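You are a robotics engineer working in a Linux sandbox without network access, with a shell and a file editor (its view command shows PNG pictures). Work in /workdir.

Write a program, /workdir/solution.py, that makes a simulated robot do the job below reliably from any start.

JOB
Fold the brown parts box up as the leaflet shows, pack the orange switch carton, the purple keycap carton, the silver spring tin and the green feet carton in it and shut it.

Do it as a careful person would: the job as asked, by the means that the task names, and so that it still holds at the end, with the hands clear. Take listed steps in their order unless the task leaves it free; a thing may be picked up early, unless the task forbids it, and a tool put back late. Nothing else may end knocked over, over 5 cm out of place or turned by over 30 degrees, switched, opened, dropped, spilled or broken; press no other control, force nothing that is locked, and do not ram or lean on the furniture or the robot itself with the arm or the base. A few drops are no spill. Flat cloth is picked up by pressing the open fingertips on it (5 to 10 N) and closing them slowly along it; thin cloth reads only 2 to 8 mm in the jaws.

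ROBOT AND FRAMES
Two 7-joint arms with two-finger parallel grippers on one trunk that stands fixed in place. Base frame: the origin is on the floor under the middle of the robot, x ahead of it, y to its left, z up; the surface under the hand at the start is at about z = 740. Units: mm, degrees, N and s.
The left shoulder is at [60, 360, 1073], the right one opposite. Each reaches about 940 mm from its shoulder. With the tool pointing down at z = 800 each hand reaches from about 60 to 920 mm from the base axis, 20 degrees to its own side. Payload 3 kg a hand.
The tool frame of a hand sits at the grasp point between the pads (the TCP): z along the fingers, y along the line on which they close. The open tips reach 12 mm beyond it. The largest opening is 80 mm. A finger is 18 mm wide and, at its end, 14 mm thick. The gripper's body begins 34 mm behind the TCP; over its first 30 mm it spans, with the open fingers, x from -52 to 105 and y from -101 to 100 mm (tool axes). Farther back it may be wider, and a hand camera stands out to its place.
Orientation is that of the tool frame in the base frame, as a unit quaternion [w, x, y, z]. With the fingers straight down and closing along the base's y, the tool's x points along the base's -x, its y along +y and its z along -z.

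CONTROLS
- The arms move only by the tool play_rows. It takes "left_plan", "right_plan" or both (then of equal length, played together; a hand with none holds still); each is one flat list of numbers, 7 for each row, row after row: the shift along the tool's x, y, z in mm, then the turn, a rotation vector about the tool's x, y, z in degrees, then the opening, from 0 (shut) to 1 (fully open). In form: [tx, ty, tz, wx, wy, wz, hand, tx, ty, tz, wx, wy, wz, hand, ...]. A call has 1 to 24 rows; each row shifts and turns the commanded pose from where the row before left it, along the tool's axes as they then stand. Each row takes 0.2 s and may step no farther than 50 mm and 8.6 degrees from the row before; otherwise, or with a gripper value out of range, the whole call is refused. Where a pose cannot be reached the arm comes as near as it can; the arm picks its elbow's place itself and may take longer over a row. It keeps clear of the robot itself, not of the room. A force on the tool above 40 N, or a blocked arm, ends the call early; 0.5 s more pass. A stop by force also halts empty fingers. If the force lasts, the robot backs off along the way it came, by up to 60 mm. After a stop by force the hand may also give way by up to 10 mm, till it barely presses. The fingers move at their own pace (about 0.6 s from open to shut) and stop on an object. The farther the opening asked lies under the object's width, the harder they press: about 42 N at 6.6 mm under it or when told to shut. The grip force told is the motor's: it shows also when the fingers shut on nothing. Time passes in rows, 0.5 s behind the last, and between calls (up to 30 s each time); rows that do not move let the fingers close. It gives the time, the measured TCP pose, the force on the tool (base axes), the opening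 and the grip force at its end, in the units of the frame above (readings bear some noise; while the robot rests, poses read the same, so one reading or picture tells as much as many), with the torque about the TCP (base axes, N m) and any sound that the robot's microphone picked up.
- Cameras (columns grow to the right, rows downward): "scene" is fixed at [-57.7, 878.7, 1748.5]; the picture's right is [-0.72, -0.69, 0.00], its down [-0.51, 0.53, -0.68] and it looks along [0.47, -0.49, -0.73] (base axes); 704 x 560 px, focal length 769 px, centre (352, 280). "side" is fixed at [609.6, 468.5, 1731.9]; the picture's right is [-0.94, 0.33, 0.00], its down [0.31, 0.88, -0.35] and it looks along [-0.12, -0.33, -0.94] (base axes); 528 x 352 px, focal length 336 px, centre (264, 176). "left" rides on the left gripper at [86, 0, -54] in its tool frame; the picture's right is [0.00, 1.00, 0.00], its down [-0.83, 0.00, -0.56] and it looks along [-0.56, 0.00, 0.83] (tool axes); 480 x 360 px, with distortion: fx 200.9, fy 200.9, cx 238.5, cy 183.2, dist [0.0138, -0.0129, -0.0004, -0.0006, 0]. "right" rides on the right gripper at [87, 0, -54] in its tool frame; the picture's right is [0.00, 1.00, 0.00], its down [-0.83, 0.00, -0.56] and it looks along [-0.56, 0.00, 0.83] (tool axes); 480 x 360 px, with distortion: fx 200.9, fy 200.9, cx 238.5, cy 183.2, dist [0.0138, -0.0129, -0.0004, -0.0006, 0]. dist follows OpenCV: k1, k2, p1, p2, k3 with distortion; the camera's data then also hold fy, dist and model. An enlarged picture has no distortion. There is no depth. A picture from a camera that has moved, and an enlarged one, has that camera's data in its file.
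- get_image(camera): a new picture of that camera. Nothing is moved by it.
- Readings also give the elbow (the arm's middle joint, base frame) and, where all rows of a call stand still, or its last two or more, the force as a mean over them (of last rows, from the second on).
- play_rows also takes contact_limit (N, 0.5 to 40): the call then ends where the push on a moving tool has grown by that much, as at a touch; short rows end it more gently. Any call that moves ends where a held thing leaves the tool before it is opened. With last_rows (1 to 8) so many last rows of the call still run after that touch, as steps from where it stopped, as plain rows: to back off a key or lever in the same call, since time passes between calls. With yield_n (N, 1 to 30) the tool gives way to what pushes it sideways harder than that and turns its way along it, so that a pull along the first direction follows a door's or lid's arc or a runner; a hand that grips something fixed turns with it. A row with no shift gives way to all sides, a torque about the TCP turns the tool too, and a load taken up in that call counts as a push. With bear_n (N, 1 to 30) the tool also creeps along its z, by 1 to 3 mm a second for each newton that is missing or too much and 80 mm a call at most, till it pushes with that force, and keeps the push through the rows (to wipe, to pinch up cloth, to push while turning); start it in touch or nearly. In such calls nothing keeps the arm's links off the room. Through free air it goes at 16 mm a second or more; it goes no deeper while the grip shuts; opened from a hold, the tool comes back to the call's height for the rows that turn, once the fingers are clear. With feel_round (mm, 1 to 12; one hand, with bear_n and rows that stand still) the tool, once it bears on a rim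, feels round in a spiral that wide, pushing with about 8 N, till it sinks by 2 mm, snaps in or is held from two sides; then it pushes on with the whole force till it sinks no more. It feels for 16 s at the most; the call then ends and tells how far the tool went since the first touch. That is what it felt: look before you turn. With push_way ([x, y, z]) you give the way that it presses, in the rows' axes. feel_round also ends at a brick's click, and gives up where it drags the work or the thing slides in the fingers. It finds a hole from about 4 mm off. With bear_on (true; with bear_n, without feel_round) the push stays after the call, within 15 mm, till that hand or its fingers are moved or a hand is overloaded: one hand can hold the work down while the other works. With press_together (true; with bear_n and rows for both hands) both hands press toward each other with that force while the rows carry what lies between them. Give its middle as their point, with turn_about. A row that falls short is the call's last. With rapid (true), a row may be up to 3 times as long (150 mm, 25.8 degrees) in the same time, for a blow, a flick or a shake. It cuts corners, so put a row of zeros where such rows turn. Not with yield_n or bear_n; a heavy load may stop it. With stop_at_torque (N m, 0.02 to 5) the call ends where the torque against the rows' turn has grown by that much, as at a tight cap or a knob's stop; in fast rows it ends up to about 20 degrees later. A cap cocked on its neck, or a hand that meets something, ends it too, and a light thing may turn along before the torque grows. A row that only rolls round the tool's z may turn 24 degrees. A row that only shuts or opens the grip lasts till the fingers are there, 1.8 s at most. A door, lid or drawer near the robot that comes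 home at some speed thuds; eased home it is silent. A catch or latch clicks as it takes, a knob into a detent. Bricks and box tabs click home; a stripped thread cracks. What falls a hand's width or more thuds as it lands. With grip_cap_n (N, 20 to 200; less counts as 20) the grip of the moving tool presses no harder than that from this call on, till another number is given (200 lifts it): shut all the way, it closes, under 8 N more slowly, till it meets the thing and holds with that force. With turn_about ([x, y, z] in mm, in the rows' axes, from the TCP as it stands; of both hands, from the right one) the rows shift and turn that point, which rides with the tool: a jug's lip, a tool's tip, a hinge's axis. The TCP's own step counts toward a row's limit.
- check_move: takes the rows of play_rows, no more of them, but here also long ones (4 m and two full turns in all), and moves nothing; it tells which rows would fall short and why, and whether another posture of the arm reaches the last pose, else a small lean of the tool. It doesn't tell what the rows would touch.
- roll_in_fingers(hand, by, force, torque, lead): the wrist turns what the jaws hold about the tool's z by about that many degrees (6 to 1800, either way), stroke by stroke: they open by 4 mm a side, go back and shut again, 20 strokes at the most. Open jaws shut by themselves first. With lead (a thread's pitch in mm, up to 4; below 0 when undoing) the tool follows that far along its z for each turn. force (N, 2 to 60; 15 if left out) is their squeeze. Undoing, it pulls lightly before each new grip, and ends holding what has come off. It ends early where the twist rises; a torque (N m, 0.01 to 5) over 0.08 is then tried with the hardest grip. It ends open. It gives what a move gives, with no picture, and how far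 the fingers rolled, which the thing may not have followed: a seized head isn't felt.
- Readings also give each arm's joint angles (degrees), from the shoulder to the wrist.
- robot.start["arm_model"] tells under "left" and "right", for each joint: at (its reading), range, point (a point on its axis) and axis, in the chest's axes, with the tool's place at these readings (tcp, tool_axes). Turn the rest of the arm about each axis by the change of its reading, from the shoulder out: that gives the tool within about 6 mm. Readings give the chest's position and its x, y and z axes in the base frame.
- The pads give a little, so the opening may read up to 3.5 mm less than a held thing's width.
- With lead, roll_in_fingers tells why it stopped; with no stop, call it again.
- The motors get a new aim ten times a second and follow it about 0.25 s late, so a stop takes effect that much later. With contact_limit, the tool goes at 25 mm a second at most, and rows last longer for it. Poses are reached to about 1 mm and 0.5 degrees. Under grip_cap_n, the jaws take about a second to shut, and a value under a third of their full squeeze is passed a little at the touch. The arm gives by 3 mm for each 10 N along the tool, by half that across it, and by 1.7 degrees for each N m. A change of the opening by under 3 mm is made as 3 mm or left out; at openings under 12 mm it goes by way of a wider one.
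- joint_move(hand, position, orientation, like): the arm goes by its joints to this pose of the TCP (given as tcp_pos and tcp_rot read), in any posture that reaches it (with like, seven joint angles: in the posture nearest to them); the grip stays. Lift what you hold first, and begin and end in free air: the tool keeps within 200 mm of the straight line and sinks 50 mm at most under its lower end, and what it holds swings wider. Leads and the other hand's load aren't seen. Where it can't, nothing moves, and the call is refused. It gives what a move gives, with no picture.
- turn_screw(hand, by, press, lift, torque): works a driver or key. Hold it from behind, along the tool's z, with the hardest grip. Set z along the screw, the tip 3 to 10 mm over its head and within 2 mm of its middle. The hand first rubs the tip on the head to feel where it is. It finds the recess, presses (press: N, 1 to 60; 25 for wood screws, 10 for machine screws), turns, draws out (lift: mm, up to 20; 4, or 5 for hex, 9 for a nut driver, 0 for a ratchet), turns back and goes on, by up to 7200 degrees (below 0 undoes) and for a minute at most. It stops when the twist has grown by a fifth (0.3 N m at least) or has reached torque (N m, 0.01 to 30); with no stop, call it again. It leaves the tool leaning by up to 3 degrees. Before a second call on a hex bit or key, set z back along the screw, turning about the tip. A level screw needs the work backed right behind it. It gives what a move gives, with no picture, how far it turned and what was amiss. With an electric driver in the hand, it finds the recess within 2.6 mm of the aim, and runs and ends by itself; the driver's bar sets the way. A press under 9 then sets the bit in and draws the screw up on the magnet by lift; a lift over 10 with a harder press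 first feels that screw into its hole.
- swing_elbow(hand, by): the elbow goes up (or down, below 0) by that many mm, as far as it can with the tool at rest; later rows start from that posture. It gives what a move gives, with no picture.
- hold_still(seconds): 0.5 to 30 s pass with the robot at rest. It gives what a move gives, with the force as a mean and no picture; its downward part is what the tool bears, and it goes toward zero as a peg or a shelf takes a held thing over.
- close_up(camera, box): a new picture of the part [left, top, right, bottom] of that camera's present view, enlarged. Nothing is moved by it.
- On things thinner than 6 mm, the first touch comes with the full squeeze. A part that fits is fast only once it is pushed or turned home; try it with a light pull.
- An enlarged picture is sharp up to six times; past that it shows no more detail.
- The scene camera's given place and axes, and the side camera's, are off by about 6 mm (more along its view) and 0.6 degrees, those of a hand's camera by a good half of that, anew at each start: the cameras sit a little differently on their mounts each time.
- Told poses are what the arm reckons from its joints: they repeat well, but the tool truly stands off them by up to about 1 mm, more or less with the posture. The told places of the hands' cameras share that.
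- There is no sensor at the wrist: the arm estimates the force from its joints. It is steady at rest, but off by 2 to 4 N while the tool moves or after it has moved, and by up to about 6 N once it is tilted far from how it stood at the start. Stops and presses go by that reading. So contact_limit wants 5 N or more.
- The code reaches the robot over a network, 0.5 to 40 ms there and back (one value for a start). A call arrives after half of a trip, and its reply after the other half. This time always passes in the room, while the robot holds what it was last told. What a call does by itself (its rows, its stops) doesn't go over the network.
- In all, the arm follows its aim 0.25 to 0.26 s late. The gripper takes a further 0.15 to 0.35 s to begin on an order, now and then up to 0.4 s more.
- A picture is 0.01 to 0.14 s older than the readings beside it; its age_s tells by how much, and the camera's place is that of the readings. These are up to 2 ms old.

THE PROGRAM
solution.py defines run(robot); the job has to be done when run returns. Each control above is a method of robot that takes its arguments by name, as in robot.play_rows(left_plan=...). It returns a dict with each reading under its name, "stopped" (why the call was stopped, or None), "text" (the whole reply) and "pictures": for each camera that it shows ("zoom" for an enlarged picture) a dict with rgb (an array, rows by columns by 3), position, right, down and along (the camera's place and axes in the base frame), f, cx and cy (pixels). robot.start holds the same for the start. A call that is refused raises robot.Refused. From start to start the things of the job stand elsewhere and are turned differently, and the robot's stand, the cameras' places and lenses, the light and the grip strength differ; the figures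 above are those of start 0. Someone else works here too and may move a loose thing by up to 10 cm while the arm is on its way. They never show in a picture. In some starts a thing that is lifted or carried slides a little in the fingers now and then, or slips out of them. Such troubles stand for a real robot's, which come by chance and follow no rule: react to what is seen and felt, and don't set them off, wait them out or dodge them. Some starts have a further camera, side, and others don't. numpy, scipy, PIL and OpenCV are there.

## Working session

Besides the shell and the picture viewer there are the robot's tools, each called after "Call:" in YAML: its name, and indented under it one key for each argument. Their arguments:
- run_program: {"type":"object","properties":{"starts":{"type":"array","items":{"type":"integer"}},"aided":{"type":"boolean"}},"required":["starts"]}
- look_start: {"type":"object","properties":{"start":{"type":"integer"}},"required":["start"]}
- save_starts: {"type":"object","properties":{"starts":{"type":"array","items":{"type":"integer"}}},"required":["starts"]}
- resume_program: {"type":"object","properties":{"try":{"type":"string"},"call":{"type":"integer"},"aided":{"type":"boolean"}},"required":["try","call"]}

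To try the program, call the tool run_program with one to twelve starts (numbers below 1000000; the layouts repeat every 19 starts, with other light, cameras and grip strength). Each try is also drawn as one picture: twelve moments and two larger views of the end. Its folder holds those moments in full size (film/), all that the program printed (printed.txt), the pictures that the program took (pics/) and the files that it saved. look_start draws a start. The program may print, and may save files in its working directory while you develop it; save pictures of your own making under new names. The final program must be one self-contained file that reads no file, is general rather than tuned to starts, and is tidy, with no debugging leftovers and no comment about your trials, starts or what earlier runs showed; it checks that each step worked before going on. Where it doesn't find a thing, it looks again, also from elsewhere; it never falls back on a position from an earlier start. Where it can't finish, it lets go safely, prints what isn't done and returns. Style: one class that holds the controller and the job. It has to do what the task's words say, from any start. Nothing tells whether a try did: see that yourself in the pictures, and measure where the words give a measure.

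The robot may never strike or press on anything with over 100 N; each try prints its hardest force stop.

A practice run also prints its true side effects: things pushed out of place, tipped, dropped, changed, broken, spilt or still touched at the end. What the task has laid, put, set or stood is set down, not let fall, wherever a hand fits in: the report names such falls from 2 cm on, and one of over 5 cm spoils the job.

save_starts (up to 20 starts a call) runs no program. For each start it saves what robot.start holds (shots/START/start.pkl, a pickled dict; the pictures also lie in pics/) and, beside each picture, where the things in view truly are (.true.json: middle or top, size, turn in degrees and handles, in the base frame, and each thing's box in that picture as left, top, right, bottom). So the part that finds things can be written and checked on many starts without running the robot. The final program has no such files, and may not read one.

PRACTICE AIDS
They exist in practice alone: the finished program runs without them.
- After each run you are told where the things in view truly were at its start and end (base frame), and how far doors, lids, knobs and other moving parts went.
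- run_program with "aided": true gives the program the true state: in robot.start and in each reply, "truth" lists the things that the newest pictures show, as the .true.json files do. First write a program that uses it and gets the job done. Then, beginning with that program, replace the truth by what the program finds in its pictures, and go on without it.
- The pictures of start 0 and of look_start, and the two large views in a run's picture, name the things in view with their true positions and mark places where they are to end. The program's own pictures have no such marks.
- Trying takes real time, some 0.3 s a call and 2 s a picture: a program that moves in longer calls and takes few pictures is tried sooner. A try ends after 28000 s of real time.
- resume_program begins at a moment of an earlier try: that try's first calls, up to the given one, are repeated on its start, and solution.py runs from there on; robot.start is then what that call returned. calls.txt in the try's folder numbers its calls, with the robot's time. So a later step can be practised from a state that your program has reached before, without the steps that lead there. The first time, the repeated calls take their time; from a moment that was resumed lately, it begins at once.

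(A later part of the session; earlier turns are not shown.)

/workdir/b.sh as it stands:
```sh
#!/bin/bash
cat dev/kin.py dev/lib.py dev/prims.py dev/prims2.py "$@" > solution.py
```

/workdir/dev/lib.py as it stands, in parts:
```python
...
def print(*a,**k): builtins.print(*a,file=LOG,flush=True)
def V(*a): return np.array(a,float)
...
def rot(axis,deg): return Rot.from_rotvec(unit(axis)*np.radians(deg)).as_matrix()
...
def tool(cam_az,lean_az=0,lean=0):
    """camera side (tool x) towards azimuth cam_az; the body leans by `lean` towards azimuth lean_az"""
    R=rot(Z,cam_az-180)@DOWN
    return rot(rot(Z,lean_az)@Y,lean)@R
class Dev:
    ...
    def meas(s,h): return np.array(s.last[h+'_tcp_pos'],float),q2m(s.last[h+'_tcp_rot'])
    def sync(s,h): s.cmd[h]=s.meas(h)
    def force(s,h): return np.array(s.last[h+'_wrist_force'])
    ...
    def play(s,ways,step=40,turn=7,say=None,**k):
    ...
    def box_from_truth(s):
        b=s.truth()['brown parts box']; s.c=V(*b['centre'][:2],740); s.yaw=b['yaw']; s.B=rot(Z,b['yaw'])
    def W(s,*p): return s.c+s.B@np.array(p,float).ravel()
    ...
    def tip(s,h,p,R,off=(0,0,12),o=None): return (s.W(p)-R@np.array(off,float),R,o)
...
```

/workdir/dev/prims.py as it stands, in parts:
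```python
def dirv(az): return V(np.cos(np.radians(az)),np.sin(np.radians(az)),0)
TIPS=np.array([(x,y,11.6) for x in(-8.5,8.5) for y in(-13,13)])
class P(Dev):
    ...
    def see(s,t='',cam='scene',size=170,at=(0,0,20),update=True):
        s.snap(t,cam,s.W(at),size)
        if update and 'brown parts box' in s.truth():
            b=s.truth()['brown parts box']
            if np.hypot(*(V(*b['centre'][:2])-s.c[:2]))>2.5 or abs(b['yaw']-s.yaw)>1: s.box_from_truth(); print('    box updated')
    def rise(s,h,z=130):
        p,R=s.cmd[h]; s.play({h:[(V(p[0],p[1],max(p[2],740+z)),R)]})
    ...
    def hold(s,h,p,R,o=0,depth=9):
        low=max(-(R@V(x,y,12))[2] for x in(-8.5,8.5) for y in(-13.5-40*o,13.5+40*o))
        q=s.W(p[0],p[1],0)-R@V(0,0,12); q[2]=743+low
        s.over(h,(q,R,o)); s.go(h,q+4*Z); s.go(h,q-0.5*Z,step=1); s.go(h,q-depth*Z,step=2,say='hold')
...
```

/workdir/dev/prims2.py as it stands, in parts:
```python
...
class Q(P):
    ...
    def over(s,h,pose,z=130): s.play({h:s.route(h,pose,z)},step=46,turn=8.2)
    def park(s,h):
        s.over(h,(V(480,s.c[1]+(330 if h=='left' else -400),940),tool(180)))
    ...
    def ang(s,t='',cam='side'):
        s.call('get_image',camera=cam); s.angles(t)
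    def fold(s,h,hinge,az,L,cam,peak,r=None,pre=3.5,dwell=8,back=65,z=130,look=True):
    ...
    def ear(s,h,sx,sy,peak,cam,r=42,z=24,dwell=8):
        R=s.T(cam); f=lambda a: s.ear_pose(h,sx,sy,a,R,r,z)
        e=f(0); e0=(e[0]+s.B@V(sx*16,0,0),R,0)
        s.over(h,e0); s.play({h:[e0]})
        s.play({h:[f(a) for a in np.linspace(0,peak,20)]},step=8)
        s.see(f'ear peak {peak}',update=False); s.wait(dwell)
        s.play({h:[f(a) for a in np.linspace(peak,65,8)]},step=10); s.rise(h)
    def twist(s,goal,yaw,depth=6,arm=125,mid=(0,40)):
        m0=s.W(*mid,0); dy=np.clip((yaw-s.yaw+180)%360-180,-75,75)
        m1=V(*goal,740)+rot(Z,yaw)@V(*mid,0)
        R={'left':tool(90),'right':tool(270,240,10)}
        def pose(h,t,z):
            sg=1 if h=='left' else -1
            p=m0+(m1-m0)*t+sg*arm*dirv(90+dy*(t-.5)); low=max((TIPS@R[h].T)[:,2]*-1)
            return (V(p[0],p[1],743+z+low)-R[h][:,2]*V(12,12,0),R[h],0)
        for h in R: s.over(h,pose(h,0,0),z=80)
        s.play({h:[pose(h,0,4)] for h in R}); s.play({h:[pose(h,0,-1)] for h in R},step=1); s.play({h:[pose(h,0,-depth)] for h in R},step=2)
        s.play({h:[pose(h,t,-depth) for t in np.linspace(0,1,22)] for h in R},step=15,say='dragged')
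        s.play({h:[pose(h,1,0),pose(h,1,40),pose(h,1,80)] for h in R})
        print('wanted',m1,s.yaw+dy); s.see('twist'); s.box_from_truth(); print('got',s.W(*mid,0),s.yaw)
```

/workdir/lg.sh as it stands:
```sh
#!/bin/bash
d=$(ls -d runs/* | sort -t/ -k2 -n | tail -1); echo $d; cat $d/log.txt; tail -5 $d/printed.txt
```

Call:
run_program:
  starts: [4]
  aided: true

```text
start 4: the program ran to its end; ended at 59 s after 40 calls; force stops 5, the hardest at 40 N; side effects: none; picture: runs/012_start4/film.png
truly, at the start (base frame, mm): brown parts box middle [554.0, 134.0, 741.0], turned -78.0 degrees; orange switch carton middle [437.0, -211.0, 754.0], turned 50.0 degrees; brown parts box inside top [556.0, 134.0, 743.0], turned -78.0 degrees; purple keycap carton middle [558.0, -193.0, 753.0], turned 43.0 degrees; silver spring tin middle [490.0, -266.0, 753.0], turned 47.0 degrees; green feet carton middle [505.0, -137.0, 753.0], turned 53.0 degrees; teal t-shirt middle [529.0, -536.0, 786.0], its own corners (two of the hem, then the upper outer ends) [[627.0, -579.0, 742.0], [595.0, -560.0, 741.0], [626.0, -496.0, 770.0], [625.0, -510.0, 744.0]], the middle of its top edge [470.0, -515.0, 819.0], 12% lying open; brown parts box left back ear middle [614.0, 270.0, 741.0], turned to 0.0 degrees (shut 90.0, open 0.0); brown parts box left lid wing middle [699.0, 276.0, 741.0], turned to 0.0 degrees (shut 90.0, open 0.0); brown parts box back wall middle [639.0, 151.0, 741.0], turned to -0.0 degrees (shut 90.0, open 0.0); brown parts box lid middle [718.0, 167.0, 741.0], turned to -0.0 degrees (shut 90.0, open 0.0); blue order tray middle [496.0, -204.0, 746.0], turned 47.0 degrees; brown parts box left side middle [530.0, 253.0, 741.0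], turned to 0.0 degrees (shut 90.0, open 0.0); brown parts box lid flap middle [793.0, 183.0, 741.0], turned to 0.0 degrees (shut 90.0, open 0.0); brown parts box right lid wing middle [743.0, 60.0, 741.0], turned to 0.0 degrees (shut 90.0, open 0.0); brown parts box right back ear middle [663.0, 33.0, 741.0], turned to 0.0 degrees (shut 90.0, open 0.0)
truly, at the end (base frame, mm): brown parts box middle [532.0, 224.0, 742.0], turned 1.0 degrees; orange switch carton middle [437.0, -211.0, 754.0], turned 50.0 degrees; brown parts box inside top [531.0, 225.0, 743.0], turned 1.0 degrees; purple keycap carton middle [558.0, -193.0, 753.0], turned 43.0 degrees; silver spring tin middle [490.0, -266.0, 753.0], turned 47.0 degrees; green feet carton middle [505.0, -137.0, 753.0], turned 53.0 degrees; brown parts box lid middle [528.0, 391.0, 741.0], turned to 0.0 degrees (shut 90.0, open 0.0); brown parts box front wall middle [533.0, 137.0, 742.0], turned to -0.0 degrees (shut 90.0, open 0.0); brown parts box wall top middle [534.0, 110.0, 742.0], turned to 0.7 degrees (shut 90.0, open 0.0); brown parts box inner wall middle [535.0, 82.0, 742.0], turned to 0.0 degrees (shut 90.0, open 0.0); brown parts box lid flap middle [526.0, 467.0, 742.0], turned to 0.7 degrees (shut 90.0, open 0.0); brown parts box back wall middle [530.0, 310.0, 742.0], turned to -0.0 degrees (shut 90.0, open 0.0); brown parts box right lid wing middle [638.0, 396.0, 742.0], turned to 0.5 degrees (shut 90.0, open 0.0); brown parts box left front ear middle [412.0, 134.0, 742.0], turned to 0.2 degrees (shut 90.0, open 0.0); brown parts box left lid wing middle [418.0, 391.0, 742.0], turned to 0.6 degrees (shut 90.0, open 0.0); brown parts box right front ear middle [654.0, 139.0, 742.0], turned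 to 0.1 degrees (shut 90.0, open 0.0)
truly, parts that move: brown parts box left back ear turns from 90 (shut) to 0 (open) degrees: 0 at the start, 0 to 0.1 on the way, 0.1 at the end; brown parts box left lid wing turns from 90 (shut) to 0 (open) degrees: 0 at the start, 0 to 0.6 on the way, 0.6 at the end; brown parts box back wall turns from 90 (shut) to 0 (open) degrees: -0 at the start, -0.2 to -0 on the way, -0 at the end; brown parts box lid turns from 90 (shut) to 0 (open) degrees: -0 at the start, -0 to 0.1 on the way, 0 at the end; brown parts box left side turns from 90 (shut) to 0 (open) degrees: 0 at the start, 0 to 0.2 on the way, 0.2 at the end; brown parts box lid flap turns from 90 (shut) to 0 (open) degrees: 0 at the start, 0 to 0.7 on the way, 0.7 at the end; brown parts box right lid wing turns from 90 (shut) to 0 (open) degrees: 0 at the start, 0 to 0.5 on the way, 0.5 at the end; brown parts box right back ear turns from 90 (shut) to 0 (open) degrees: 0 at the start, 0 to 0.4 on the way, 0.3 at the end
```

```bash
cd /workdir; ./lg.sh
```

```text
runs/012_start4
   STOP stopped in row 4 (right hand): the force on the tool passed its limit at 40 N (the readings are from after the
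#6 dragged l p [662.  250.9 755.8] err [0. 0. 0.] 0.0 loc [-91.9 129.9  15.8] Fl [ 1.1 -1.5  0.1] w 0.0 q [ -2  41  12 111 -16  29 -69]
#6 dragged r p [519.3  43.4 757.3] err [0. 0. 0.] 0.0 loc [ 81.4 -52.8  17.3] Fl [-2.2 -2.2  1.7] w 0.0 q [ 25  40  14 117 -18  15 -38]
   STOP stopped in row 4 (right hand): the force on the tool passed its limit at 40 N (the readings are from after the
wanted [530. 265. 740.] -3.0
#8 twist ANG [554.0, 176.0, 741.0] -68.0 0 bw=0 fw=0 lbe=0 lfe=0 llw=0 ls=0 rbe=0 rfe=0 rs=0 wt=0
    box updated
got [591.1 191.  740. ] -68.0
#9 OFF l p [664.4 292.1 818.6] err [ 3.4 -2.5 -1.4] 0.4 loc [-66.3 145.9  78.6] Fl [-0.1 -3.3 -1.5] w 0.0 q [ -8  33  15 114 -14  36 -74]
   STOP stopped in row 22 (right hand): the force on the tool passed its limit at 40 N (the readings are from after th
#14 dragged l p [473.9 368.1 755.6] err [0. 0. 0.] 0.0 loc [-208.1   -2.3   15.6] Fl [-0.5 -1.5 -0.5] w 0.0 q [-13  23   7 150 -23   7 -73]
#14 dragged r p [600.8 150.5 757.1] err [0. 0. 0.] 0.0 loc [41.2 33.8 17.1] Fl [-0.9 -0.4  2.4] w 0.0 q [ 31  58  15  82 -16  34 -39]
wanted [530. 265. 740.] 0.0
#16 twist ANG [515.0, 224.0, 742.0] -12.0 0 bw=-0 fw=0 iw=0 lbe=0 llw=0 ls=0 lid=0 rfe=0 rs=0 wt=0
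    box updated
got [523.3 263.1 740. ] -12.0
   STOP stopped in row 7 (left hand): the force on the tool passed its limit at 40 N (the readings are from after the 
#22 dragged l p [567.2 372.5 755.9] err [0. 0. 0.] 0.0 loc [ 20.2 156.1  15.9] Fl [-2.2 -2.9 -1.2] w 9.8 q [-18  31  13 133 -22  18 -75]
#22 dragged r p [473.2 139.8 756.5] err [0. 0. 0.] 0.0 loc [-23.4 -91.1  16.5] Fl [-5.   4.  13.8] w 0.8 q [ 35  44  14 109 -21  18 -27]
#23 OFF r p [560.6 138.8 837.2] err [-5.8  4.4  0.4] 0.1 loc [ 62.3 -73.9  97.2] Fl [-1.7  1.3 -0.3] w 0.0 q [ 28  43  19  97 -17  33 -36]
wanted [491.4 235.4 740. ] 63.0
#24 twist ANG [514.0, 216.0, 742.0] 12.0 0 bw=-0 fw=-0 iw=0 lbe=0 llw=1 lid=0 lf=1 rfe=0 rs=0 wt=1
    box updated
got [505.7 255.1 740. ] 12.0
#26 OFF r p [511.5 133.  820.5] err [-6.2  4.   0.5] 0.2 loc [-19.7 -80.7  80.5] Fl [-0.4  0.9  0.3] w 0.0 q [ 30  39  18 107 -18  27 -31]
#27 OFF r p [512.1 133.2 761.4] err [-5.6  4.2  0.6] 0.1 loc [-19.1 -80.6  21.4] Fl [-1.1  1.4  0.8] w 0.0 q [ 32  46  15 104 -21  22 -30]
#28 OFF r p [511.7 133.3 757.3] err [-6.   4.3  1.5] 0.1 loc [-19.4 -80.4  17.3] Fl [-2.5  1.1  3.4] w 0.0 q [ 32  47  15 104 -21  22 -30]
#29 OFF r p [511.8 133.3 756.9] err [-5.9  4.3  4.1] 0.1 loc [-19.3 -80.4  16.9] Fl [-3.7 -0.   7.6] w 0.0 q [ 32  47  15 104 -21  22 -30]
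   STOP stopped in row 18 (left hand): the force on the tool passed its limit at 40 N (the readings are from after the
#30 dragged l p [529.2 384.9 755.3] err [0. 0. 0.] 0.0 loc [ 50.  162.   15.3] Fl [-3.  -0.8  0.3] w 0.0 q [-21  28  14 139 -25  15 -74]
#30 dragged r p [511.6 140.9 757.4] err [0. 0. 0.] 0.0 loc [-18.  -73.   17.4] Fl [-1.2  0.9  1.4] w 0.0 q [ 33  48  15 103 -21  22 -30]
wanted [530. 265. 740.] 0.0
#32 twist ANG [527.0, 221.0, 742.0] 5.0 0 bw=-0 fw=0 iw=0 lfe=0 ls=0 lid=0 lf=1 rbe=0 rlw=0 wt=1
    box updated
got [523.5 260.8 740. ] 5.0
#38 dragged l p [534.7 390.1 755. ] err [-0.8  0.2  6.4] 0.2 loc [ 22.4 167.8  15. ] Fl [-12.6  -0.6  21.6] w 0.0 q [-22  29  14 138 -26  16 -75]
#38 dragged r p [527.2 137.5 756.6] err [ 3.7 -0.8  5.8] 0.4 loc [ -7.1 -83.2  16.6] Fl [3.8 0.8 9.3] w 0.0 q [ 31  49  15 100 -21  23 -31]
wanted [530. 265. 740.] 0.0
#40 twist ANG [532.0, 224.0, 742.0] 1.0 0 bw=-0 fw=-0 iw=0 lfe=0 llw=1 lid=0 lf=1 rfe=0 rlw=0 wt=1
    box updated
got [531.3 264.  740. ] 1.0
```

```bash
cd /workdir; python3 - <<'EOF'
s=open('dev/prims2.py').read()
i=s.index('    def twist')
s=s[:i]+'''    def twist(s,goal,yaw,F=8,arm=125,mid=(0,40),step=8):
        m0=s.W(*mid,0); dy=np.clip((yaw-s.yaw+180)%360-180,-75,75)
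        m1=V(*goal,740)+rot(Z,yaw)@V(*mid,0)
        R={'left':tool(90),'right':tool(270,240,10)}
        def pose(h,t,z):
            sg=1 if h=='left' else -1
            p=m0+(m1-m0)*t+sg*arm*dirv(90+dy*(t-.5)); low=max((TIPS@R[h].T)[:,2]*-1)
            return (V(p[0],p[1],743+z+low)-R[h][:,2]*V(12,12,0),R[h],0)
        for h in R: s.over(h,pose(h,0,0),z=80)
        s.play({h:[pose(h,0,4)] for h in R}); s.play({h:[pose(h,0,-2)] for h in R},step=1)
        n=int(max(np.linalg.norm(pose(h,1,0)[0]-pose(h,0,0)[0]) for h in R)/step)+2
        T=np.linspace(0,1,n+1)
        for i in range(0,n,20):
            D={}
            for h in R:
                z=s.cmd[h][0][2]-pose(h,0,0)[0][2]; D[h]=[pose(h,t,z) for t in T[i+1:i+21]]
            s.play(D,step=30,bear_n=F,say='dragged')
        s.play({h:[(s.cmd[h][0]+Z*k,R[h]) for k in(5,40,80)] for h in R})
        for h in R: s.sync(h)
        print('wanted',m1,s.yaw+dy); s.see('twist'); s.box_from_truth(); print('got',s.W(*mid,0),s.yaw)
'''
open('dev/prims2.py','w').write(s)
EOF
cat > dev/e10.py <<'EOF'
def run(robot):
    d=Q(robot); d.box_from_truth()
    d.twist((530,225),0)
    d.twist((530,225),0)
    d.twist((530,225),75,F=5)
    d.twist((530,225),0,F=12,step=14)
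    d.twist((530,225),0)
EOF
./b.sh dev/e10.py
```

```text
(no output)
```

Call:
run_program:
  starts: [4]
  aided: true

```text
start 4: the program ran to its end; ended at 55 s after 37 calls; force stops 2, the hardest at 40 N; side effects: none; picture: runs/013_start4/film.png
truly, at the start (base frame, mm): brown parts box middle [554.0, 134.0, 741.0], turned -78.0 degrees; orange switch carton middle [437.0, -211.0, 754.0], turned 50.0 degrees; brown parts box inside top [556.0, 134.0, 743.0], turned -78.0 degrees; purple keycap carton middle [558.0, -193.0, 753.0], turned 43.0 degrees; silver spring tin middle [490.0, -266.0, 753.0], turned 47.0 degrees; green feet carton middle [505.0, -137.0, 753.0], turned 53.0 degrees; teal t-shirt middle [529.0, -536.0, 786.0], its own corners (two of the hem, then the upper outer ends) [[627.0, -579.0, 742.0], [595.0, -560.0, 741.0], [626.0, -496.0, 770.0], [625.0, -510.0, 744.0]], the middle of its top edge [470.0, -515.0, 819.0], 12% lying open; brown parts box left back ear middle [614.0, 270.0, 741.0], turned to 0.0 degrees (shut 90.0, open 0.0); brown parts box left lid wing middle [699.0, 276.0, 741.0], turned to 0.0 degrees (shut 90.0, open 0.0); brown parts box back wall middle [639.0, 151.0, 741.0], turned to -0.0 degrees (shut 90.0, open 0.0); brown parts box lid middle [718.0, 167.0, 741.0], turned to -0.0 degrees (shut 90.0, open 0.0); blue order tray middle [496.0, -204.0, 746.0], turned 47.0 degrees; brown parts box left side middle [530.0, 253.0, 741.0], turned to 0.0 degrees (shut 90.0, open 0.0); brown parts box lid flap middle [793.0, 183.0, 741.0], turned to 0.0 degrees (shut 90.0, open 0.0); brown parts box right lid wing middle [743.0, 60.0, 741.0], turned to 0.0 degrees (shut 90.0, open 0.0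); brown parts box right back ear middle [663.0, 33.0, 741.0], turned to 0.0 degrees (shut 90.0, open 0.0)
truly, at the end (base frame, mm): brown parts box middle [531.0, 222.0, 742.0], turned 28.0 degrees; orange switch carton middle [437.0, -211.0, 754.0], turned 50.0 degrees; brown parts box inside top [530.0, 224.0, 743.0], turned 28.0 degrees; purple keycap carton middle [558.0, -193.0, 753.0], turned 43.0 degrees; silver spring tin middle [490.0, -266.0, 753.0], turned 47.0 degrees; green feet carton middle [505.0, -137.0, 753.0], turned 53.0 degrees; brown parts box lid middle [452.0, 370.0, 741.0], turned to 0.0 degrees (shut 90.0, open 0.0); brown parts box front wall middle [571.0, 146.0, 741.0], turned to 0.0 degrees (shut 90.0, open 0.0); brown parts box wall top middle [584.0, 121.0, 742.0], turned to 0.4 degrees (shut 90.0, open 0.0); brown parts box inner wall middle [597.0, 97.0, 742.0], turned to 0.0 degrees (shut 90.0, open 0.0); brown parts box right lid wing middle [548.0, 424.0, 742.0], turned to 0.3 degrees (shut 90.0, open 0.0); brown parts box back wall middle [490.0, 298.0, 742.0], turned to -0.0 degrees (shut 90.0, open 0.0); brown parts box left front ear middle [465.0, 88.0, 742.0], turned to 0.1 degrees (shut 90.0, open 0.0); brown parts box lid flap middle [416.0, 437.0, 742.0], turned to 0.2 degrees (shut 90.0, open 0.0); brown parts box right back ear middle [597.0, 355.0, 742.0], turned to 0.1 degrees (shut 90.0, open 0.0); brown parts box left side middle [424.0, 165.0, 742.0], turned to 0.1 degrees (shut 90.0, open 0.0)
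truly, parts that move: brown parts box left back ear turns from 90 (shut) to 0 (open) degrees: 0 at the start, -0.1 to 0 on the way, 0 at the end; brown parts box left lid wing turns from 90 (shut) to 0 (open) degrees: 0 at the start, 0 to 0.2 on the way, 0.2 at the end; brown parts box back wall turns from 90 (shut) to 0 (open) degrees: -0 at the start, -0.1 to -0 on the way, -0 at the end; brown parts box lid turns from 90 (shut) to 0 (open) degrees: -0 at the start, -0 to -0 on the way, 0 at the end; brown parts box left side turns from 90 (shut) to 0 (open) degrees: 0 at the start, 0 to 0.1 on the way, 0.1 at the end; brown parts box lid flap turns from 90 (shut) to 0 (open) degrees: 0 at the start, 0 to 0.2 on the way, 0.2 at the end; brown parts box right lid wing turns from 90 (shut) to 0 (open) degrees: 0 at the start, 0 to 0.3 on the way, 0.3 at the end; brown parts box right back ear turns from 90 (shut) to 0 (open) degrees: 0 at the start, 0 to 0.1 on the way, 0.1 at the end
```

```bash
cd /workdir; ./lg.sh | cut -c1-150
```

```text
runs/013_start4
#5 dragged l p [535.4 341.7 755.2] err [0. 0. 0.] 0.0 loc [-207.    25.    15.2] Fl [2.9 0.4 5.2] w 0.0 q [-11  28  10 139 -19  14 -74]
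#5 dragged r p [572.5  92.6 756.7] err [0. 0. 0.] 0.0 loc [44.3  9.5 16.7] Fl [ 1.2 -1.6  5.2] w 0.0 q [ 27  49  14 100 -17  24 -39]
#6 dragged l p [454.  364.7 755.3] err [0. 0. 0.] 0.0 loc [-246.4  -49.8   15.3] Fl [3.2 3.2 7.6] w 0.0 q [-12  22   6 153 -22   6 -74]
#6 dragged r p [605.3 164.2 756.9] err [0. 0. 0.] 0.0 loc [-18.9  56.5  16.9] Fl [ 1.1 -2.5  4.9] w 0.0 q [ 32  60  15  78 -16  35 -39]
#7 OFF l p [452.7 364.4 830.9] err [-1.3 -0.3 -4.4] 0.7 loc [-246.4  -51.2   90.9] Fl [-0.  -1.  -1.7] w 0.0 q [-23   6  21 157  -8  18 -86]
wanted [530. 265. 740.] -3.0
#8 twist ANG [508.0, 226.0, 742.0] -23.0 0 bw=-0 fw=0 lbe=0 llw=-0 ls=0 lid=0 rbe=0 rfe=0 rs=0 wt=0
    box updated
got [523.6 262.8 740. ] -23.0
#13 dragged l p [507.4 388.6 755.3] err [0. 0. 0.] 0.0 loc [-64.1 149.4  15.3] Fl [1.8 3.2 8. ] w 0.0 q [-18  26  10 144 -21  12 -78]
#13 dragged r p [553.1 140.6 756.6] err [0. 0. 0.] 0.0 loc [ 74.9 -61.   16.6] Fl [-5.2 -1.4  6.6] w 0.0 q [ 31  51  15  95 -18  27 -35]
#14 OFF l p [504.9 388.2 830.6] err [-2.5 -0.4 -4.7] 0.4 loc [-66.2 148.1  90.6] Fl [-2.1 -0.8 -2.2] w 0.0 q [-26  12  20 147 -11  22 -86]
wanted [530. 265. 740.] 0.0
#15 twist ANG [526.0, 228.0, 742.0] -8.0 0 bw=-0 fw=0 iw=0 lbe=0 llw=0 lid=0 lf=0 rfe=0 rs=0 wt=0
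    box updated
got [531.6 267.6 740. ] -8.0
#20 dragged l p [458.7 360.9 755.2] err [0. 0. 0.] 0.0 loc [-85.1 122.2  15.2] Fl [2.3 2.3 4.1] w 0.0 q [-14  22   8 152 -26   7 -70]
#20 dragged r p [543.2 123.7 756.9] err [0. 0. 0.] 0.0 loc [  31.5 -100.9   16.9] Fl [-2.6  1.4  2.3] w 0.0 q [ 29  49  16 100 -20  24 -34]
#21 dragged l p [415.1 334.4 755.2] err [0. 0. 0.] 0.0 loc [-124.6   89.9   15.2] Fl [-0.8 -0.   2.7] w 0.0 q [ -5  19   2 159 -29   2 -64]
#21 dragged r p [566.8 134.5 756.7] err [0. 0. 0.] 0.0 loc [ 53.4 -86.9  16.7] Fl [-1.4  0.4  2.6] w 0.0 q [ 29  52  16  93 -19  27 -35]
wanted [491.4 235.4 740. ] 67.0
#23 twist ANG [530.0, 222.0, 742.0] 35.0 0 bw=-0 fw=-0 iw=0 lbe=0 lfe=0 llw=0 ls=0 lid=0 lf=0 wt=0
    box updated
got [507.1 254.8 740. ] 35.0
   STOP stopped in row 4 (left hand): the force on the tool passed its limit at 40 N (the readings are from after the 
#28 dragged l p [491.5 380.6 755.5] err [0. 0. 0.] 0.0 loc [ 59.4 152.   15.5] Fl [-1.7  0.4 -0.3] w 0.0 q [-19  25  11 146 -26  11 -73]
#28 dragged r p [535.8 133.2 757.1] err [0. 0. 0.] 0.0 loc [-46.2 -76.1  17.1] Fl [-0.4  0.9  2.1] w 0.0 q [ 31  49  15 100 -21  24 -32]
wanted [530. 265. 740.] 0.0
#30 twist ANG [531.0, 222.0, 742.0] 30.0 0 bw=-0 fw=0 iw=0 lfe=0 ls=0 lid=0 lf=0 rbe=0 rlw=0 wt=0
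    box updated
got [511.  256.6 740. ] 30.0
   STOP stopped in row 3 (left hand): the force on the tool passed its limit at 40 N (the readings are from after the 
#35 dragged l p [487.4 381.  755.3] err [0. 0. 0.] 0.0 loc [ 41.7 159.5  15.3] Fl [-3.1  0.1  0.1] w 0.0 q [-20  24  12 147 -28  10 -71]
#35 dragged r p [538.9 133.8 757.6] err [0. 0. 0.] 0.0 loc [-37.3 -80.3  17.6] Fl [-1.   2.3  2.4] w 0.0 q [ 30  49  16  99 -20  24 -33]
wanted [530. 265. 740.] 0.0
#37 twist ANG [531.0, 222.0, 742.0] 28.0 0 bw=-0 fw=0 iw=0 lfe=0 ls=0 lid=0 lf=0 rbe=0 rlw=0 wt=0
    box updated
got [512.2 257.3 740. ] 28.0
```

```bash
cd /workdir
cat > dev/e9.py <<'EOF'
def run(robot):
    d=Q(robot); d.ang(); d.box_from_truth()
    d.park('left')
    d.hold('right',(0,-140),d.T(270),1,depth=10)
    d.fold('left',(-96.5,0),180,49.5,90,138); d.see('near side')
    d.fold('left',(96.5,0),0,49.5,90,138); d.see('far side')
    d.ear('left',1,1,145,90); d.see('far back ear')
    d.ear('left',-1,1,145,90); d.see('near back ear')
    d.park('right')
    d.hold('left',(0,170),d.T(90),1,depth=10)
    d.ear('right',1,-1,145,270); d.see('far front ear')
    d.ear('right',-1,-1,145,270); d.see('near front ear')
    d.rise('left'); d.see('end')
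EOF
./b.sh dev/e9.py
```

```text
(no output)
```

Call:
resume_program:
  try: "012_start4"
  call: 40
  aided: true

```text
start 4: the program ran to its end; ended at 213 s after 66 calls; force stops 6, the hardest at 40 N; side effects: none; picture: runs/014_start4/film.png
truly, at the start (base frame, mm): brown parts box middle [554.0, 134.0, 741.0], turned -78.0 degrees; orange switch carton middle [437.0, -211.0, 754.0], turned 50.0 degrees; brown parts box inside top [556.0, 134.0, 743.0], turned -78.0 degrees; purple keycap carton middle [558.0, -193.0, 753.0], turned 43.0 degrees; silver spring tin middle [490.0, -266.0, 753.0], turned 47.0 degrees; green feet carton middle [505.0, -137.0, 753.0], turned 53.0 degrees; teal t-shirt middle [529.0, -536.0, 786.0], its own corners (two of the hem, then the upper outer ends) [[627.0, -579.0, 742.0], [595.0, -560.0, 741.0], [626.0, -496.0, 770.0], [625.0, -510.0, 744.0]], the middle of its top edge [470.0, -515.0, 819.0], 12% lying open; brown parts box left back ear middle [614.0, 270.0, 741.0], turned to 0.0 degrees (shut 90.0, open 0.0); brown parts box left lid wing middle [699.0, 276.0, 741.0], turned to 0.0 degrees (shut 90.0, open 0.0); brown parts box back wall middle [639.0, 151.0, 741.0], turned to -0.0 degrees (shut 90.0, open 0.0); brown parts box lid middle [718.0, 167.0, 741.0], turned to -0.0 degrees (shut 90.0, open 0.0); blue order tray middle [496.0, -204.0, 746.0], turned 47.0 degrees; brown parts box left side middle [530.0, 253.0, 741.0], turned to 0.0 degrees (shut 90.0, open 0.0); brown parts box lid flap middle [793.0, 183.0, 741.0], turned to 0.0 degrees (shut 90.0, open 0.0); brown parts box right lid wing middle [743.0, 60.0, 741.0], turned to 0.0 degrees (shut 90.0, open 0.0); brown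 parts box right back ear middle [663.0, 33.0, 741.0], turned to 0.0 degrees (shut 90.0, open 0.0)
truly, at the end (base frame, mm): brown parts box middle [533.0, 225.0, 742.0], turned 2.0 degrees; orange switch carton middle [437.0, -211.0, 754.0], turned 50.0 degrees; brown parts box inside top [533.0, 227.0, 743.0], turned 2.0 degrees; purple keycap carton middle [558.0, -193.0, 753.0], turned 43.0 degrees; silver spring tin middle [490.0, -266.0, 753.0], turned 47.0 degrees; green feet carton middle [505.0, -137.0, 753.0], turned 53.0 degrees; brown parts box lid middle [528.0, 393.0, 741.0], turned to 0.0 degrees (shut 90.0, open 0.0); brown parts box lid flap middle [526.0, 469.0, 742.0], turned to 0.6 degrees (shut 90.0, open 0.0); brown parts box left front ear middle [415.0, 134.0, 742.0], turned to 0.2 degrees (shut 90.0, open 0.0); brown parts box front wall middle [536.0, 139.0, 742.0], turned to 0.0 degrees (shut 90.0, open 0.0); brown parts box back wall middle [531.0, 312.0, 742.0], turned to -0.0 degrees (shut 90.0, open 0.0); brown parts box wall top middle [537.0, 111.0, 742.0], turned to -0.0 degrees (shut 90.0, open 0.0); brown parts box inner wall middle [538.0, 84.0, 742.0], turned to 0.0 degrees (shut 90.0, open 0.0); brown parts box left lid wing middle [418.0, 392.0, 742.0], turned to 0.5 degrees (shut 90.0, open 0.0); brown parts box right lid wing middle [638.0, 399.0, 742.0], turned to 0.4 degrees (shut 90.0, open 0.0); brown parts box left side middle [412.0, 222.0, 742.0], turned to 0.1 degrees (shut 90.0, open 0.0)
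truly, parts that move: brown parts box left back ear turns from 90 (shut) to 0 (open) degrees: 0 at the start, 0 to 0.1 on the way, 0.1 at the end; brown parts box left lid wing turns from 90 (shut) to 0 (open) degrees: 0 at the start, 0 to 0.6 on the way, 0.5 at the end; brown parts box back wall turns from 90 (shut) to 0 (open) degrees: -0 at the start, -0.2 to -0 on the way, -0 at the end; brown parts box lid turns from 90 (shut) to 0 (open) degrees: -0 at the start, -0 to 0.1 on the way, 0 at the end; brown parts box left side turns from 90 (shut) to 0 (open) degrees: 0 at the start, 0 to 0.2 on the way, 0.1 at the end; brown parts box lid flap turns from 90 (shut) to 0 (open) degrees: 0 at the start, 0 to 0.7 on the way, 0.6 at the end; brown parts box right lid wing turns from 90 (shut) to 0 (open) degrees: 0 at the start, 0 to 0.5 on the way, 0.4 at the end; brown parts box right back ear turns from 90 (shut) to 0 (open) degrees: 0 at the start, 0 to 0.4 on the way, 0.2 at the end
```

```bash
cd /workdir; ./lg.sh | cut -c1-170
```

```text
runs/014_start4
#1  ANG [532.0, 224.0, 742.0] 1.0 0 bw=-0 fw=-0 iw=0 lfe=0 llw=1 lid=0 lf=1 rfe=0 rlw=0 wt=1
#6 hold r p [535.   84.4 755.2] err [ 0.6  0.4 10.2] 0.2 loc [   0.6 -139.6   15.2] Fl [-5.9 -3.8 20.8] w 80.0 q [ 28  47  16 101 -20  35 -35]
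   STOP stopped in row 13 (left hand): the force on the tool passed its limit at 40 N (the readings are from after the
#13 peak 138 ANG [536.0, 224.0, 741.0] 1.0 0 bw=0 fw=0 iw=0 lbe=0 ls=0 lid=-0 rbe=0 rfe=0 rs=0 wt=-0
#13  l p [501.1 222.7 781.9] err [-0.4 -0.8  0.5] 0.2 loc [-30.9  -0.8  41.9] Fl [-4.3 -2.  -0.9] w 80.0 q [ -6  23  18 143 -33  14 -46]
#17 near side ANG [536.0, 225.0, 742.0] 1.0 0 bw=0 fw=-0 iw=0 lbe=0 lfe=0 llw=1 ls=0 rfe=0 rs=0 wt=-0
    box updated
#23 peak 138 ANG [532.0, 225.0, 742.0] 2.0 0 bw=0 fw=-0 iw=0 lfe=0 ls=0 lid=-0 rbe=0 rfe=0 rs=1 wt=-0
#23  l p [565.1 225.3 782.4] err [-1.4 -0.2  1. ] 0.4 loc [29.1 -0.2 42.4] Fl [ 0.5 -0.9 -1.9] w 80.0 q [-12  31  24 129 -25  28 -58]
#27 far side ANG [532.0, 225.0, 742.0] 2.0 0 bw=0 fw=-0 iw=0 lfe=0 ls=0 rbe=0 rfe=0 rlw=0 rs=1 wt=-0
    box updated
#31 ear peak 145 ANG [532.0, 225.0, 742.0] 2.0 0 bw=0 fw=-0 iw=0 lfe=0 lid=-0 rbe=0 rfe=0 rlw=0 rs=1 wt=-0
#35 far back ear ANG [532.0, 225.0, 742.0] 2.0 0 bw=0 fw=-0 iw=0 lfe=0 lid=-0 rbe=0 rfe=0 rlw=0 rs=1 wt=-0
#39 ear peak 145 ANG [533.0, 226.0, 742.0] 2.0 0 bw=0 fw=-0 iw=0 lbe=0 llw=0 ls=0 lid=-0 rfe=0 rs=1 wt=-0
#43 near back ear ANG [533.0, 226.0, 742.0] 2.0 0 bw=0 fw=-0 iw=0 lbe=0 llw=0 ls=0 lid=-0 rfe=0 rs=1 wt=-0
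#48 hold l p [524.9 394.7 754.8] err [-1.2 -0.2  9.8] 0.1 loc [ -1.2 169.8  14.8] Fl [-9.9 -2.  25.6] w 80.0 q [-26  28  16 139 -31  15 -70]
#52 ear peak 145 ANG [533.0, 226.0, 742.0] 2.0 0 bw=-0 fw=-0 iw=0 llw=0 lid=0 lf=1 rfe=0 rlw=0 rs=1 wt=-0
#56 far front ear ANG [533.0, 226.0, 742.0] 2.0 0 bw=-0 fw=0 lbe=0 llw=0 lid=0 lf=1 rbe=0 rfe=0 rlw=0 wt=-0
#60 ear peak 145 ANG [533.0, 226.0, 742.0] 2.0 0 bw=-0 fw=0 iw=0 lbe=0 llw=0 ls=0 lid=0 lf=1 rlw=0 wt=-0
#64 near front ear ANG [533.0, 226.0, 742.0] 2.0 0 bw=-0 fw=0 iw=0 lbe=0 llw=0 lid=0 lf=1 rbe=0 rlw=0 wt=-0
#66 end ANG [533.0, 225.0, 742.0] 2.0 0 bw=-0 fw=0 iw=0 lbe=0 llw=0 ls=0 lid=0 lf=1 rlw=0 wt=-0
```

```bash
cd /workdir; cat > dev/e11.py <<'EOF'
def run(robot):
    d=Q(robot); d.ang(); d.box_from_truth()
    d.park('left')
    d.hold('right',(0,-140),d.T(270),1,depth=12)
    h='left'; L=49.5
    def lg(t):
        p,R=d.meas(h); q=d.B.T@(p+R@c-d.c); e=d.B.T@(p-d.cmd[h][0]); print(t,'pad',q,'err',e,'F',d.B.T@d.force(h),'Fr',d.B.T@d.force('right'))
    for sx,az in((-1,180),(1,0)):
        R=d.T(90,az,3); u=dirv(az); sg=np.sign((d.B.T@R)[:,1]@u); c=V(0,40*sg,11.4); H=V(96.5*sx,0,1.5)
        at=lambda x,z: d.tip(h,H+u*x+(z-1.5)*Z,R,c,1)
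        d.over(h,at(L+5,0)); d.play({h:[at(L+5,5)]}); lg('5')
        for z in(2,1,0,-1,-2,0,1,1.5): d.play({h:[at(L+5,z)]},step=1); lg(z)
        for x in(3,1,-1,-3,-5,-7): d.play({h:[at(L+x,1.5)]},step=1); lg(f'x{x}')
        d.ang()
        for z in(3,5,8,12): d.play({h:[at(L-7-z*z/100,z)]},step=1); lg(f'z{z}'); d.ang()
        d.play({h:[at(L+10,20)]},step=3); d.ang(); d.box_from_truth()
EOF
./b.sh dev/e11.py
```

```text
(no output)
```

Call:
resume_program:
  try: "012_start4"
  call: 40
  aided: true

```text
start 4: the program ran to its end; ended at 113 s after 60 calls; force stops 0; side effects: parts box inner is still touched; picture: runs/015_start4/film.png
truly, at the start (base frame, mm): brown parts box middle [554.0, 134.0, 741.0], turned -78.0 degrees; orange switch carton middle [437.0, -211.0, 754.0], turned 50.0 degrees; brown parts box inside top [556.0, 134.0, 743.0], turned -78.0 degrees; purple keycap carton middle [558.0, -193.0, 753.0], turned 43.0 degrees; silver spring tin middle [490.0, -266.0, 753.0], turned 47.0 degrees; green feet carton middle [505.0, -137.0, 753.0], turned 53.0 degrees; teal t-shirt middle [529.0, -536.0, 786.0], its own corners (two of the hem, then the upper outer ends) [[627.0, -579.0, 742.0], [595.0, -560.0, 741.0], [626.0, -496.0, 770.0], [625.0, -510.0, 744.0]], the middle of its top edge [470.0, -515.0, 819.0], 12% lying open; brown parts box left back ear middle [614.0, 270.0, 741.0], turned to 0.0 degrees (shut 90.0, open 0.0); brown parts box left lid wing middle [699.0, 276.0, 741.0], turned to 0.0 degrees (shut 90.0, open 0.0); brown parts box back wall middle [639.0, 151.0, 741.0], turned to -0.0 degrees (shut 90.0, open 0.0); brown parts box lid middle [718.0, 167.0, 741.0], turned to -0.0 degrees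 (shut 90.0, open 0.0); blue order tray middle [496.0, -204.0, 746.0], turned 47.0 degrees; brown parts box left side middle [530.0, 253.0, 741.0], turned to 0.0 degrees (shut 90.0, open 0.0); brown parts box lid flap middle [793.0, 183.0, 741.0], turned to 0.0 degrees (shut 90.0, open 0.0); brown parts box right lid wing middle [743.0, 60.0, 741.0], turned to 0.0 degrees (shut 90.0, open 0.0); brown parts box right back ear middle [663.0, 33.0, 741.0], turned to 0.0 degrees (shut 90.0, open 0.0)
truly, at the end (base frame, mm): brown parts box middle [532.0, 226.0, 742.0], turned 2.0 degrees; orange switch carton middle [437.0, -211.0, 754.0], turned 50.0 degrees; brown parts box inside top [532.0, 227.0, 743.0], turned 2.0 degrees; purple keycap carton middle [558.0, -193.0, 753.0], turned 43.0 degrees; silver spring tin middle [490.0, -266.0, 753.0], turned 47.0 degrees; green feet carton middle [505.0, -137.0, 753.0], turned 53.0 degrees; brown parts box inner wall middle [537.0, 84.0, 741.0], turned to 0.5 degrees (shut 90.0, open 0.0); brown parts box wall top middle [536.0, 112.0, 741.0], turned to -0.4 degrees (shut 90.0, open 0.0); brown parts box right side middle [653.0, 230.0, 742.0], turned to -0.1 degrees (shut 90.0, open 0.0); brown parts box front wall middle [535.0, 139.0, 742.0], turned to -0.0 degrees (shut 90.0, open 0.0); brown parts box right front ear middle [656.0, 142.0, 742.0], turned to 0.1 degrees (shut 90.0, open 0.0); brown parts box right back ear middle [650.0, 315.0, 742.0], turned to 0.3 degrees (shut 90.0, open 0.0); brown parts box left front ear middle [414.0, 134.0, 742.0], turned to 0.2 degrees (shut 90.0, open 0.0); brown parts box back wall middle [529.0, 312.0, 742.0], turned to -0.2 degrees (shut 90.0, open 0.0); brown parts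 box right lid wing middle [636.0, 399.0, 742.0], turned to 0.4 degrees (shut 90.0, open 0.0); brown parts box left side middle [411.0, 222.0, 742.0], turned to 0.3 degrees (shut 90.0, open 0.0)
truly, parts that move: brown parts box left back ear turns from 90 (shut) to 0 (open) degrees: 0 at the start, 0 to 0.1 on the way, 0.1 at the end; brown parts box left lid wing turns from 90 (shut) to 0 (open) degrees: 0 at the start, 0 to 0.6 on the way, 0.6 at the end; brown parts box back wall turns from 90 (shut) to 0 (open) degrees: -0 at the start, -0.4 to -0 on the way, -0.2 at the end; brown parts box lid turns from 90 (shut) to 0 (open) degrees: -0 at the start, -0 to -0 on the way, 0 at the end; brown parts box left side turns from 90 (shut) to 0 (open) degrees: 0 at the start, 0 to 6.6 on the way, 0.3 at the end; brown parts box lid flap turns from 90 (shut) to 0 (open) degrees: 0 at the start, 0 to 0.7 on the way, 0.7 at the end; brown parts box right lid wing turns from 90 (shut) to 0 (open) degrees: 0 at the start, 0 to 0.5 on the way, 0.4 at the end; brown parts box right back ear turns from 90 (shut) to 0 (open) degrees: 0 at the start, 0 to 0.3 on the way, 0.3 at the end
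```

```bash
cd /workdir; ./lg.sh | cut -c1-130
```

```text
runs/015_start4
#1  ANG [532.0, 224.0, 742.0] 1.0 0 bw=-0 fw=-0 iw=0 lfe=0 llw=1 lid=0 lf=1 rfe=0 rlw=0 wt=1
#6 hold r p [535.1  84.4 755.2] err [ 0.7  0.4 12.2] 0.4 loc [   0.7 -139.6   15.2] Fl [-7.  -3.8 22.8] w 80.0 q [ 28  47  16 101 
5 pad [-151.3    0.1    4.5] err [-0.4  0.1 -0.4] F [-0.6 -1.6 -0.3] Fr [-8.5 -3.1 25.7]
2 pad [-151.3    0.     2. ] err [-0.4 -0.   0. ] F [-2.4 -2.4  2.2] Fr [-7.5 -4.5 24.6]
1 pad [-151.5   -0.1    1.9] err [-0.5 -0.1  0.9] F [-0.4 -1.6  1.6] Fr [-7.8 -4.1 24.8]
0 pad [-151.4   -0.     1.8] err [-0.4 -0.1  1.7] F [ 0.1 -2.   5.1] Fr [-7.7 -4.2 24.9]
-1 pad [-151.4   -0.     1.6] err [-0.3 -0.1  2.3] F [ 1.4 -0.4  8.9] Fr [-7.6 -4.2 25. ]
-2 pad [-151.4   -0.     1.5] err [-0.3 -0.1  3.1] F [ 1.7 -0.6 12.6] Fr [-7.4 -3.9 24.5]
0 pad [-151.4   -0.     1.7] err [-0.3 -0.1  1.4] F [ 1.2 -1.1  7.3] Fr [-7.6 -3.9 24.7]
1 pad [-151.3   -0.     1.7] err [-0.3 -0.1  0.6] F [ 0.3 -1.8  3.2] Fr [-7.5 -3.9 24.7]
1.5 pad [-151.3   -0.1    1.7] err [-0.3 -0.1  0.2] F [ 0.2 -1.6  2.1] Fr [-7.6 -4.1 24.9]
x3 pad [-151.1    0.     1.7] err [-2.1 -0.1  0. ] F [-4.4 -3.   2.8] Fr [-7.2 -3.9 24.7]
x1 pad [-148.7   -0.2    1.5] err [-1.7 -0.3 -0.2] F [-5.5 -0.6  5.6] Fr [-7.6 -4.2 25.2]
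x-1 pad [-148.7   -0.2    1.6] err [-3.6 -0.3 -0.3] F [-8.7 -2.8  5.4] Fr [-6.9 -3.7 24.3]
x-3 pad [-146.9    0.3    1.5] err [-3.8  0.2 -0.5] F [-8.6 -1.6  6.3] Fr [-6.9 -3.7 24.3]
x-5 pad [-144.1    0.7    1.7] err [-3.   0.5 -0.2] F [-6.6 -0.9  4.9] Fr [-6.1 -3.  24.5]
#22 OFF l p [427.5 222.6 754.6] err [-4.9  0.3 -0.4] 0.8 loc [-104.5    0.4   14.6] Fl [-9.7 -1.2  6.4] w 80.0 q [  4  23   7 152 
x-7 pad [-144.     0.7    1.6] err [-4.9  0.4 -0.4] F [-9.7 -1.2  6.4] Fr [-5.7 -2.8 24.2]
#23  ANG [533.0, 225.0, 742.0] 1.0 0 bw=-0 fw=-0 iw=0 lbe=0 lfe=0 llw=1 ls=-0 rfe=0 rs=0 wt=-0
z3 pad [-142.2    1.3    1.6] err [-3.2  1.2 -1.6] F [-9.5 -1.8 -0.1] Fr [-3.9 -1.7 23.7]
#25  ANG [535.0, 225.0, 742.0] 1.0 0 bw=-0 fw=-0 iw=0 lbe=0 lfe=0 llw=1 ls=0 rfe=0 rs=0 wt=-0
z5 pad [-141.4    1.9    2.7] err [-2.6  1.8 -2.4] F [-8.3  1.8 -2.8] Fr [-3.3 -1.1 23.3]
#27  ANG [536.0, 225.0, 742.0] 1.0 0 bw=-0 fw=-0 iw=0 lbe=0 lfe=0 llw=1 ls=2 rfe=0 rs=0 wt=-0
z8 pad [-141.     1.3    5.4] err [-2.6  1.1 -2.7] F [-7.   2.4 -2.9] Fr [-3.1 -1.1 22.8]
#29  ANG [536.0, 225.0, 742.0] 1.0 0 bw=-0 fw=-0 iw=1 lbe=0 lfe=0 llw=1 ls=4 rfe=0 rs=0 wt=-0
z12 pad [-140.3    1.7    9.9] err [-2.7  1.6 -2.2] F [-6.9 -0.3 -2.5] Fr [-2.3 -1.  22.2]
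#31  ANG [537.0, 225.0, 744.0] 1.0 1 bw=-0 fw=-0 iw=1 lbe=0 lfe=0 llw=1 ls=7 rfe=0 rs=0 wt=1
#33  ANG [536.0, 225.0, 742.0] 1.0 0 bw=0 fw=-0 iw=0 lbe=0 lfe=0 llw=1 ls=0 rfe=0 rs=0 wt=-0
5 pad [149.9  -0.4   4.5] err [-1.1 -0.2 -0.5] F [-1.1 -1.6  1.3] Fr [-3.4 -1.6 23.7]
2 pad [150.2   0.1   1.5] err [-0.8  0.2 -0.6] F [-1.6 -0.8  0.8] Fr [-2.5 -1.2 22.6]
1 pad [150.2   0.1   1.5] err [-0.8  0.2  0.4] F [-1.6 -0.8  0.4] Fr [-2.5 -1.  22.5]
0 pad [150.3   0.1   1.4] err [-0.8  0.2  1.1] F [-3.6  0.6  2.2] Fr [-2.  -1.  22.4]
-1 pad [150.4  -0.    1.4] err [-0.7  0.1  1.9] F [-4.2  1.1  4.1] Fr [-2.  -0.9 22.2]
-2 pad [150.4   0.    1.5] err [-0.8  0.1  2.9] F [-5.2  1.5  6.4] Fr [-2.  -0.8 22. ]
0 pad [150.3   0.    1.6] err [-0.8  0.1  1.2] F [-3.4  1.   3. ] Fr [-2.2 -0.8 22.3]
1 pad [150.1  -0.    1.6] err [-0.9  0.1  0.4] F [-1.9 -0.2  0.7] Fr [-2.3 -1.  22.4]
1.5 pad [150.1  -0.    1.6] err [-0.9  0.1 -0.1] F [-1.9 -0.2  0.5] Fr [-2.4 -1.  22.4]
x3 pad [149.3  -0.1   1.6] err [ 0.3 -0.  -0.1] F [ 1.3 -0.2 -0.3] Fr [-2.4 -1.  22.4]
x1 pad [146.4  -0.2   1.6] err [-0.6 -0.1 -0.1] F [ 1.1 -2.4  1. ] Fr [-2.3 -0.9 22.5]
x-1 pad [145.5  -0.4   1.7] err [ 0.5 -0.4  0. ] F [ 3.3 -2.2 -0.2] Fr [-2.5 -1.1 22.5]
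x-3 pad [144.6   0.9   1.7] err [ 1.5  0.9 -0.1] F [ 4.6 -3.  -0.3] Fr [-2.6 -1.3 23.1]
x-5 pad [143.4   1.8   1.7] err [ 2.3  1.7 -0.1] F [ 8.1 -0.6 -0.1] Fr [-3.5 -1.3 23.3]
x-7 pad [142.    2.6   1.7] err [ 2.9  2.4 -0.1] F [9.2 1.  0. ] Fr [-4.6 -2.2 23.8]
#50  ANG [533.0, 226.0, 742.0] 2.0 0 bw=-0 fw=-0 iw=0 lfe=0 ls=0 rbe=0 rfe=0 rlw=0 rs=0 wt=-0
z3 pad [141.4   2.9   2.9] err [ 2.4  2.7 -0.4] F [ 8.3  1.8 -0.1] Fr [-5.1 -2.2 24. ]
#52  ANG [532.0, 226.0, 742.0] 2.0 0 bw=-0 fw=-0 iw=0 lfe=0 ls=0 rbe=0 rfe=0 rlw=0 rs=2 wt=-0
z5 pad [141.3   3.    4.7] err [ 2.5  2.7 -0.6] F [ 8.5  3.5 -0.6] Fr [-5.3 -2.3 24.2]
#54  ANG [532.0, 226.0, 742.0] 2.0 0 bw=-0 fw=-0 iw=0 lfe=0 ls=0 rbe=0 rfe=0 rlw=0 rs=4 wt=-0
z8 pad [140.9   3.    6.7] err [ 2.4  2.6 -1.5] F [ 8.   3.2 -3.2] Fr [-5.4 -2.2 24.1]
#56  ANG [532.0, 226.0, 742.0] 2.0 0 bw=-0 fw=-0 iw=1 lfe=0 ls=0 rbe=0 rfe=0 rlw=0 rs=6 wt=-0
z12 pad [140.3   2.8  11.5] err [ 2.6  2.4 -0.8] F [10.2  2.3 -2.9] Fr [-5.4 -2.5 24.2]
#58  ANG [532.0, 226.0, 743.0] 2.0 1 bw=-0 fw=-0 iw=1 lfe=0 ls=0 rbe=0 rfe=0 rlw=0 rs=10 wt=0
#60  ANG [532.0, 226.0, 742.0] 2.0 0 bw=-0 fw=-0 iw=0 lfe=0 ls=0 rbe=0 rfe=0 rlw=0 rs=-0 wt=-0
```

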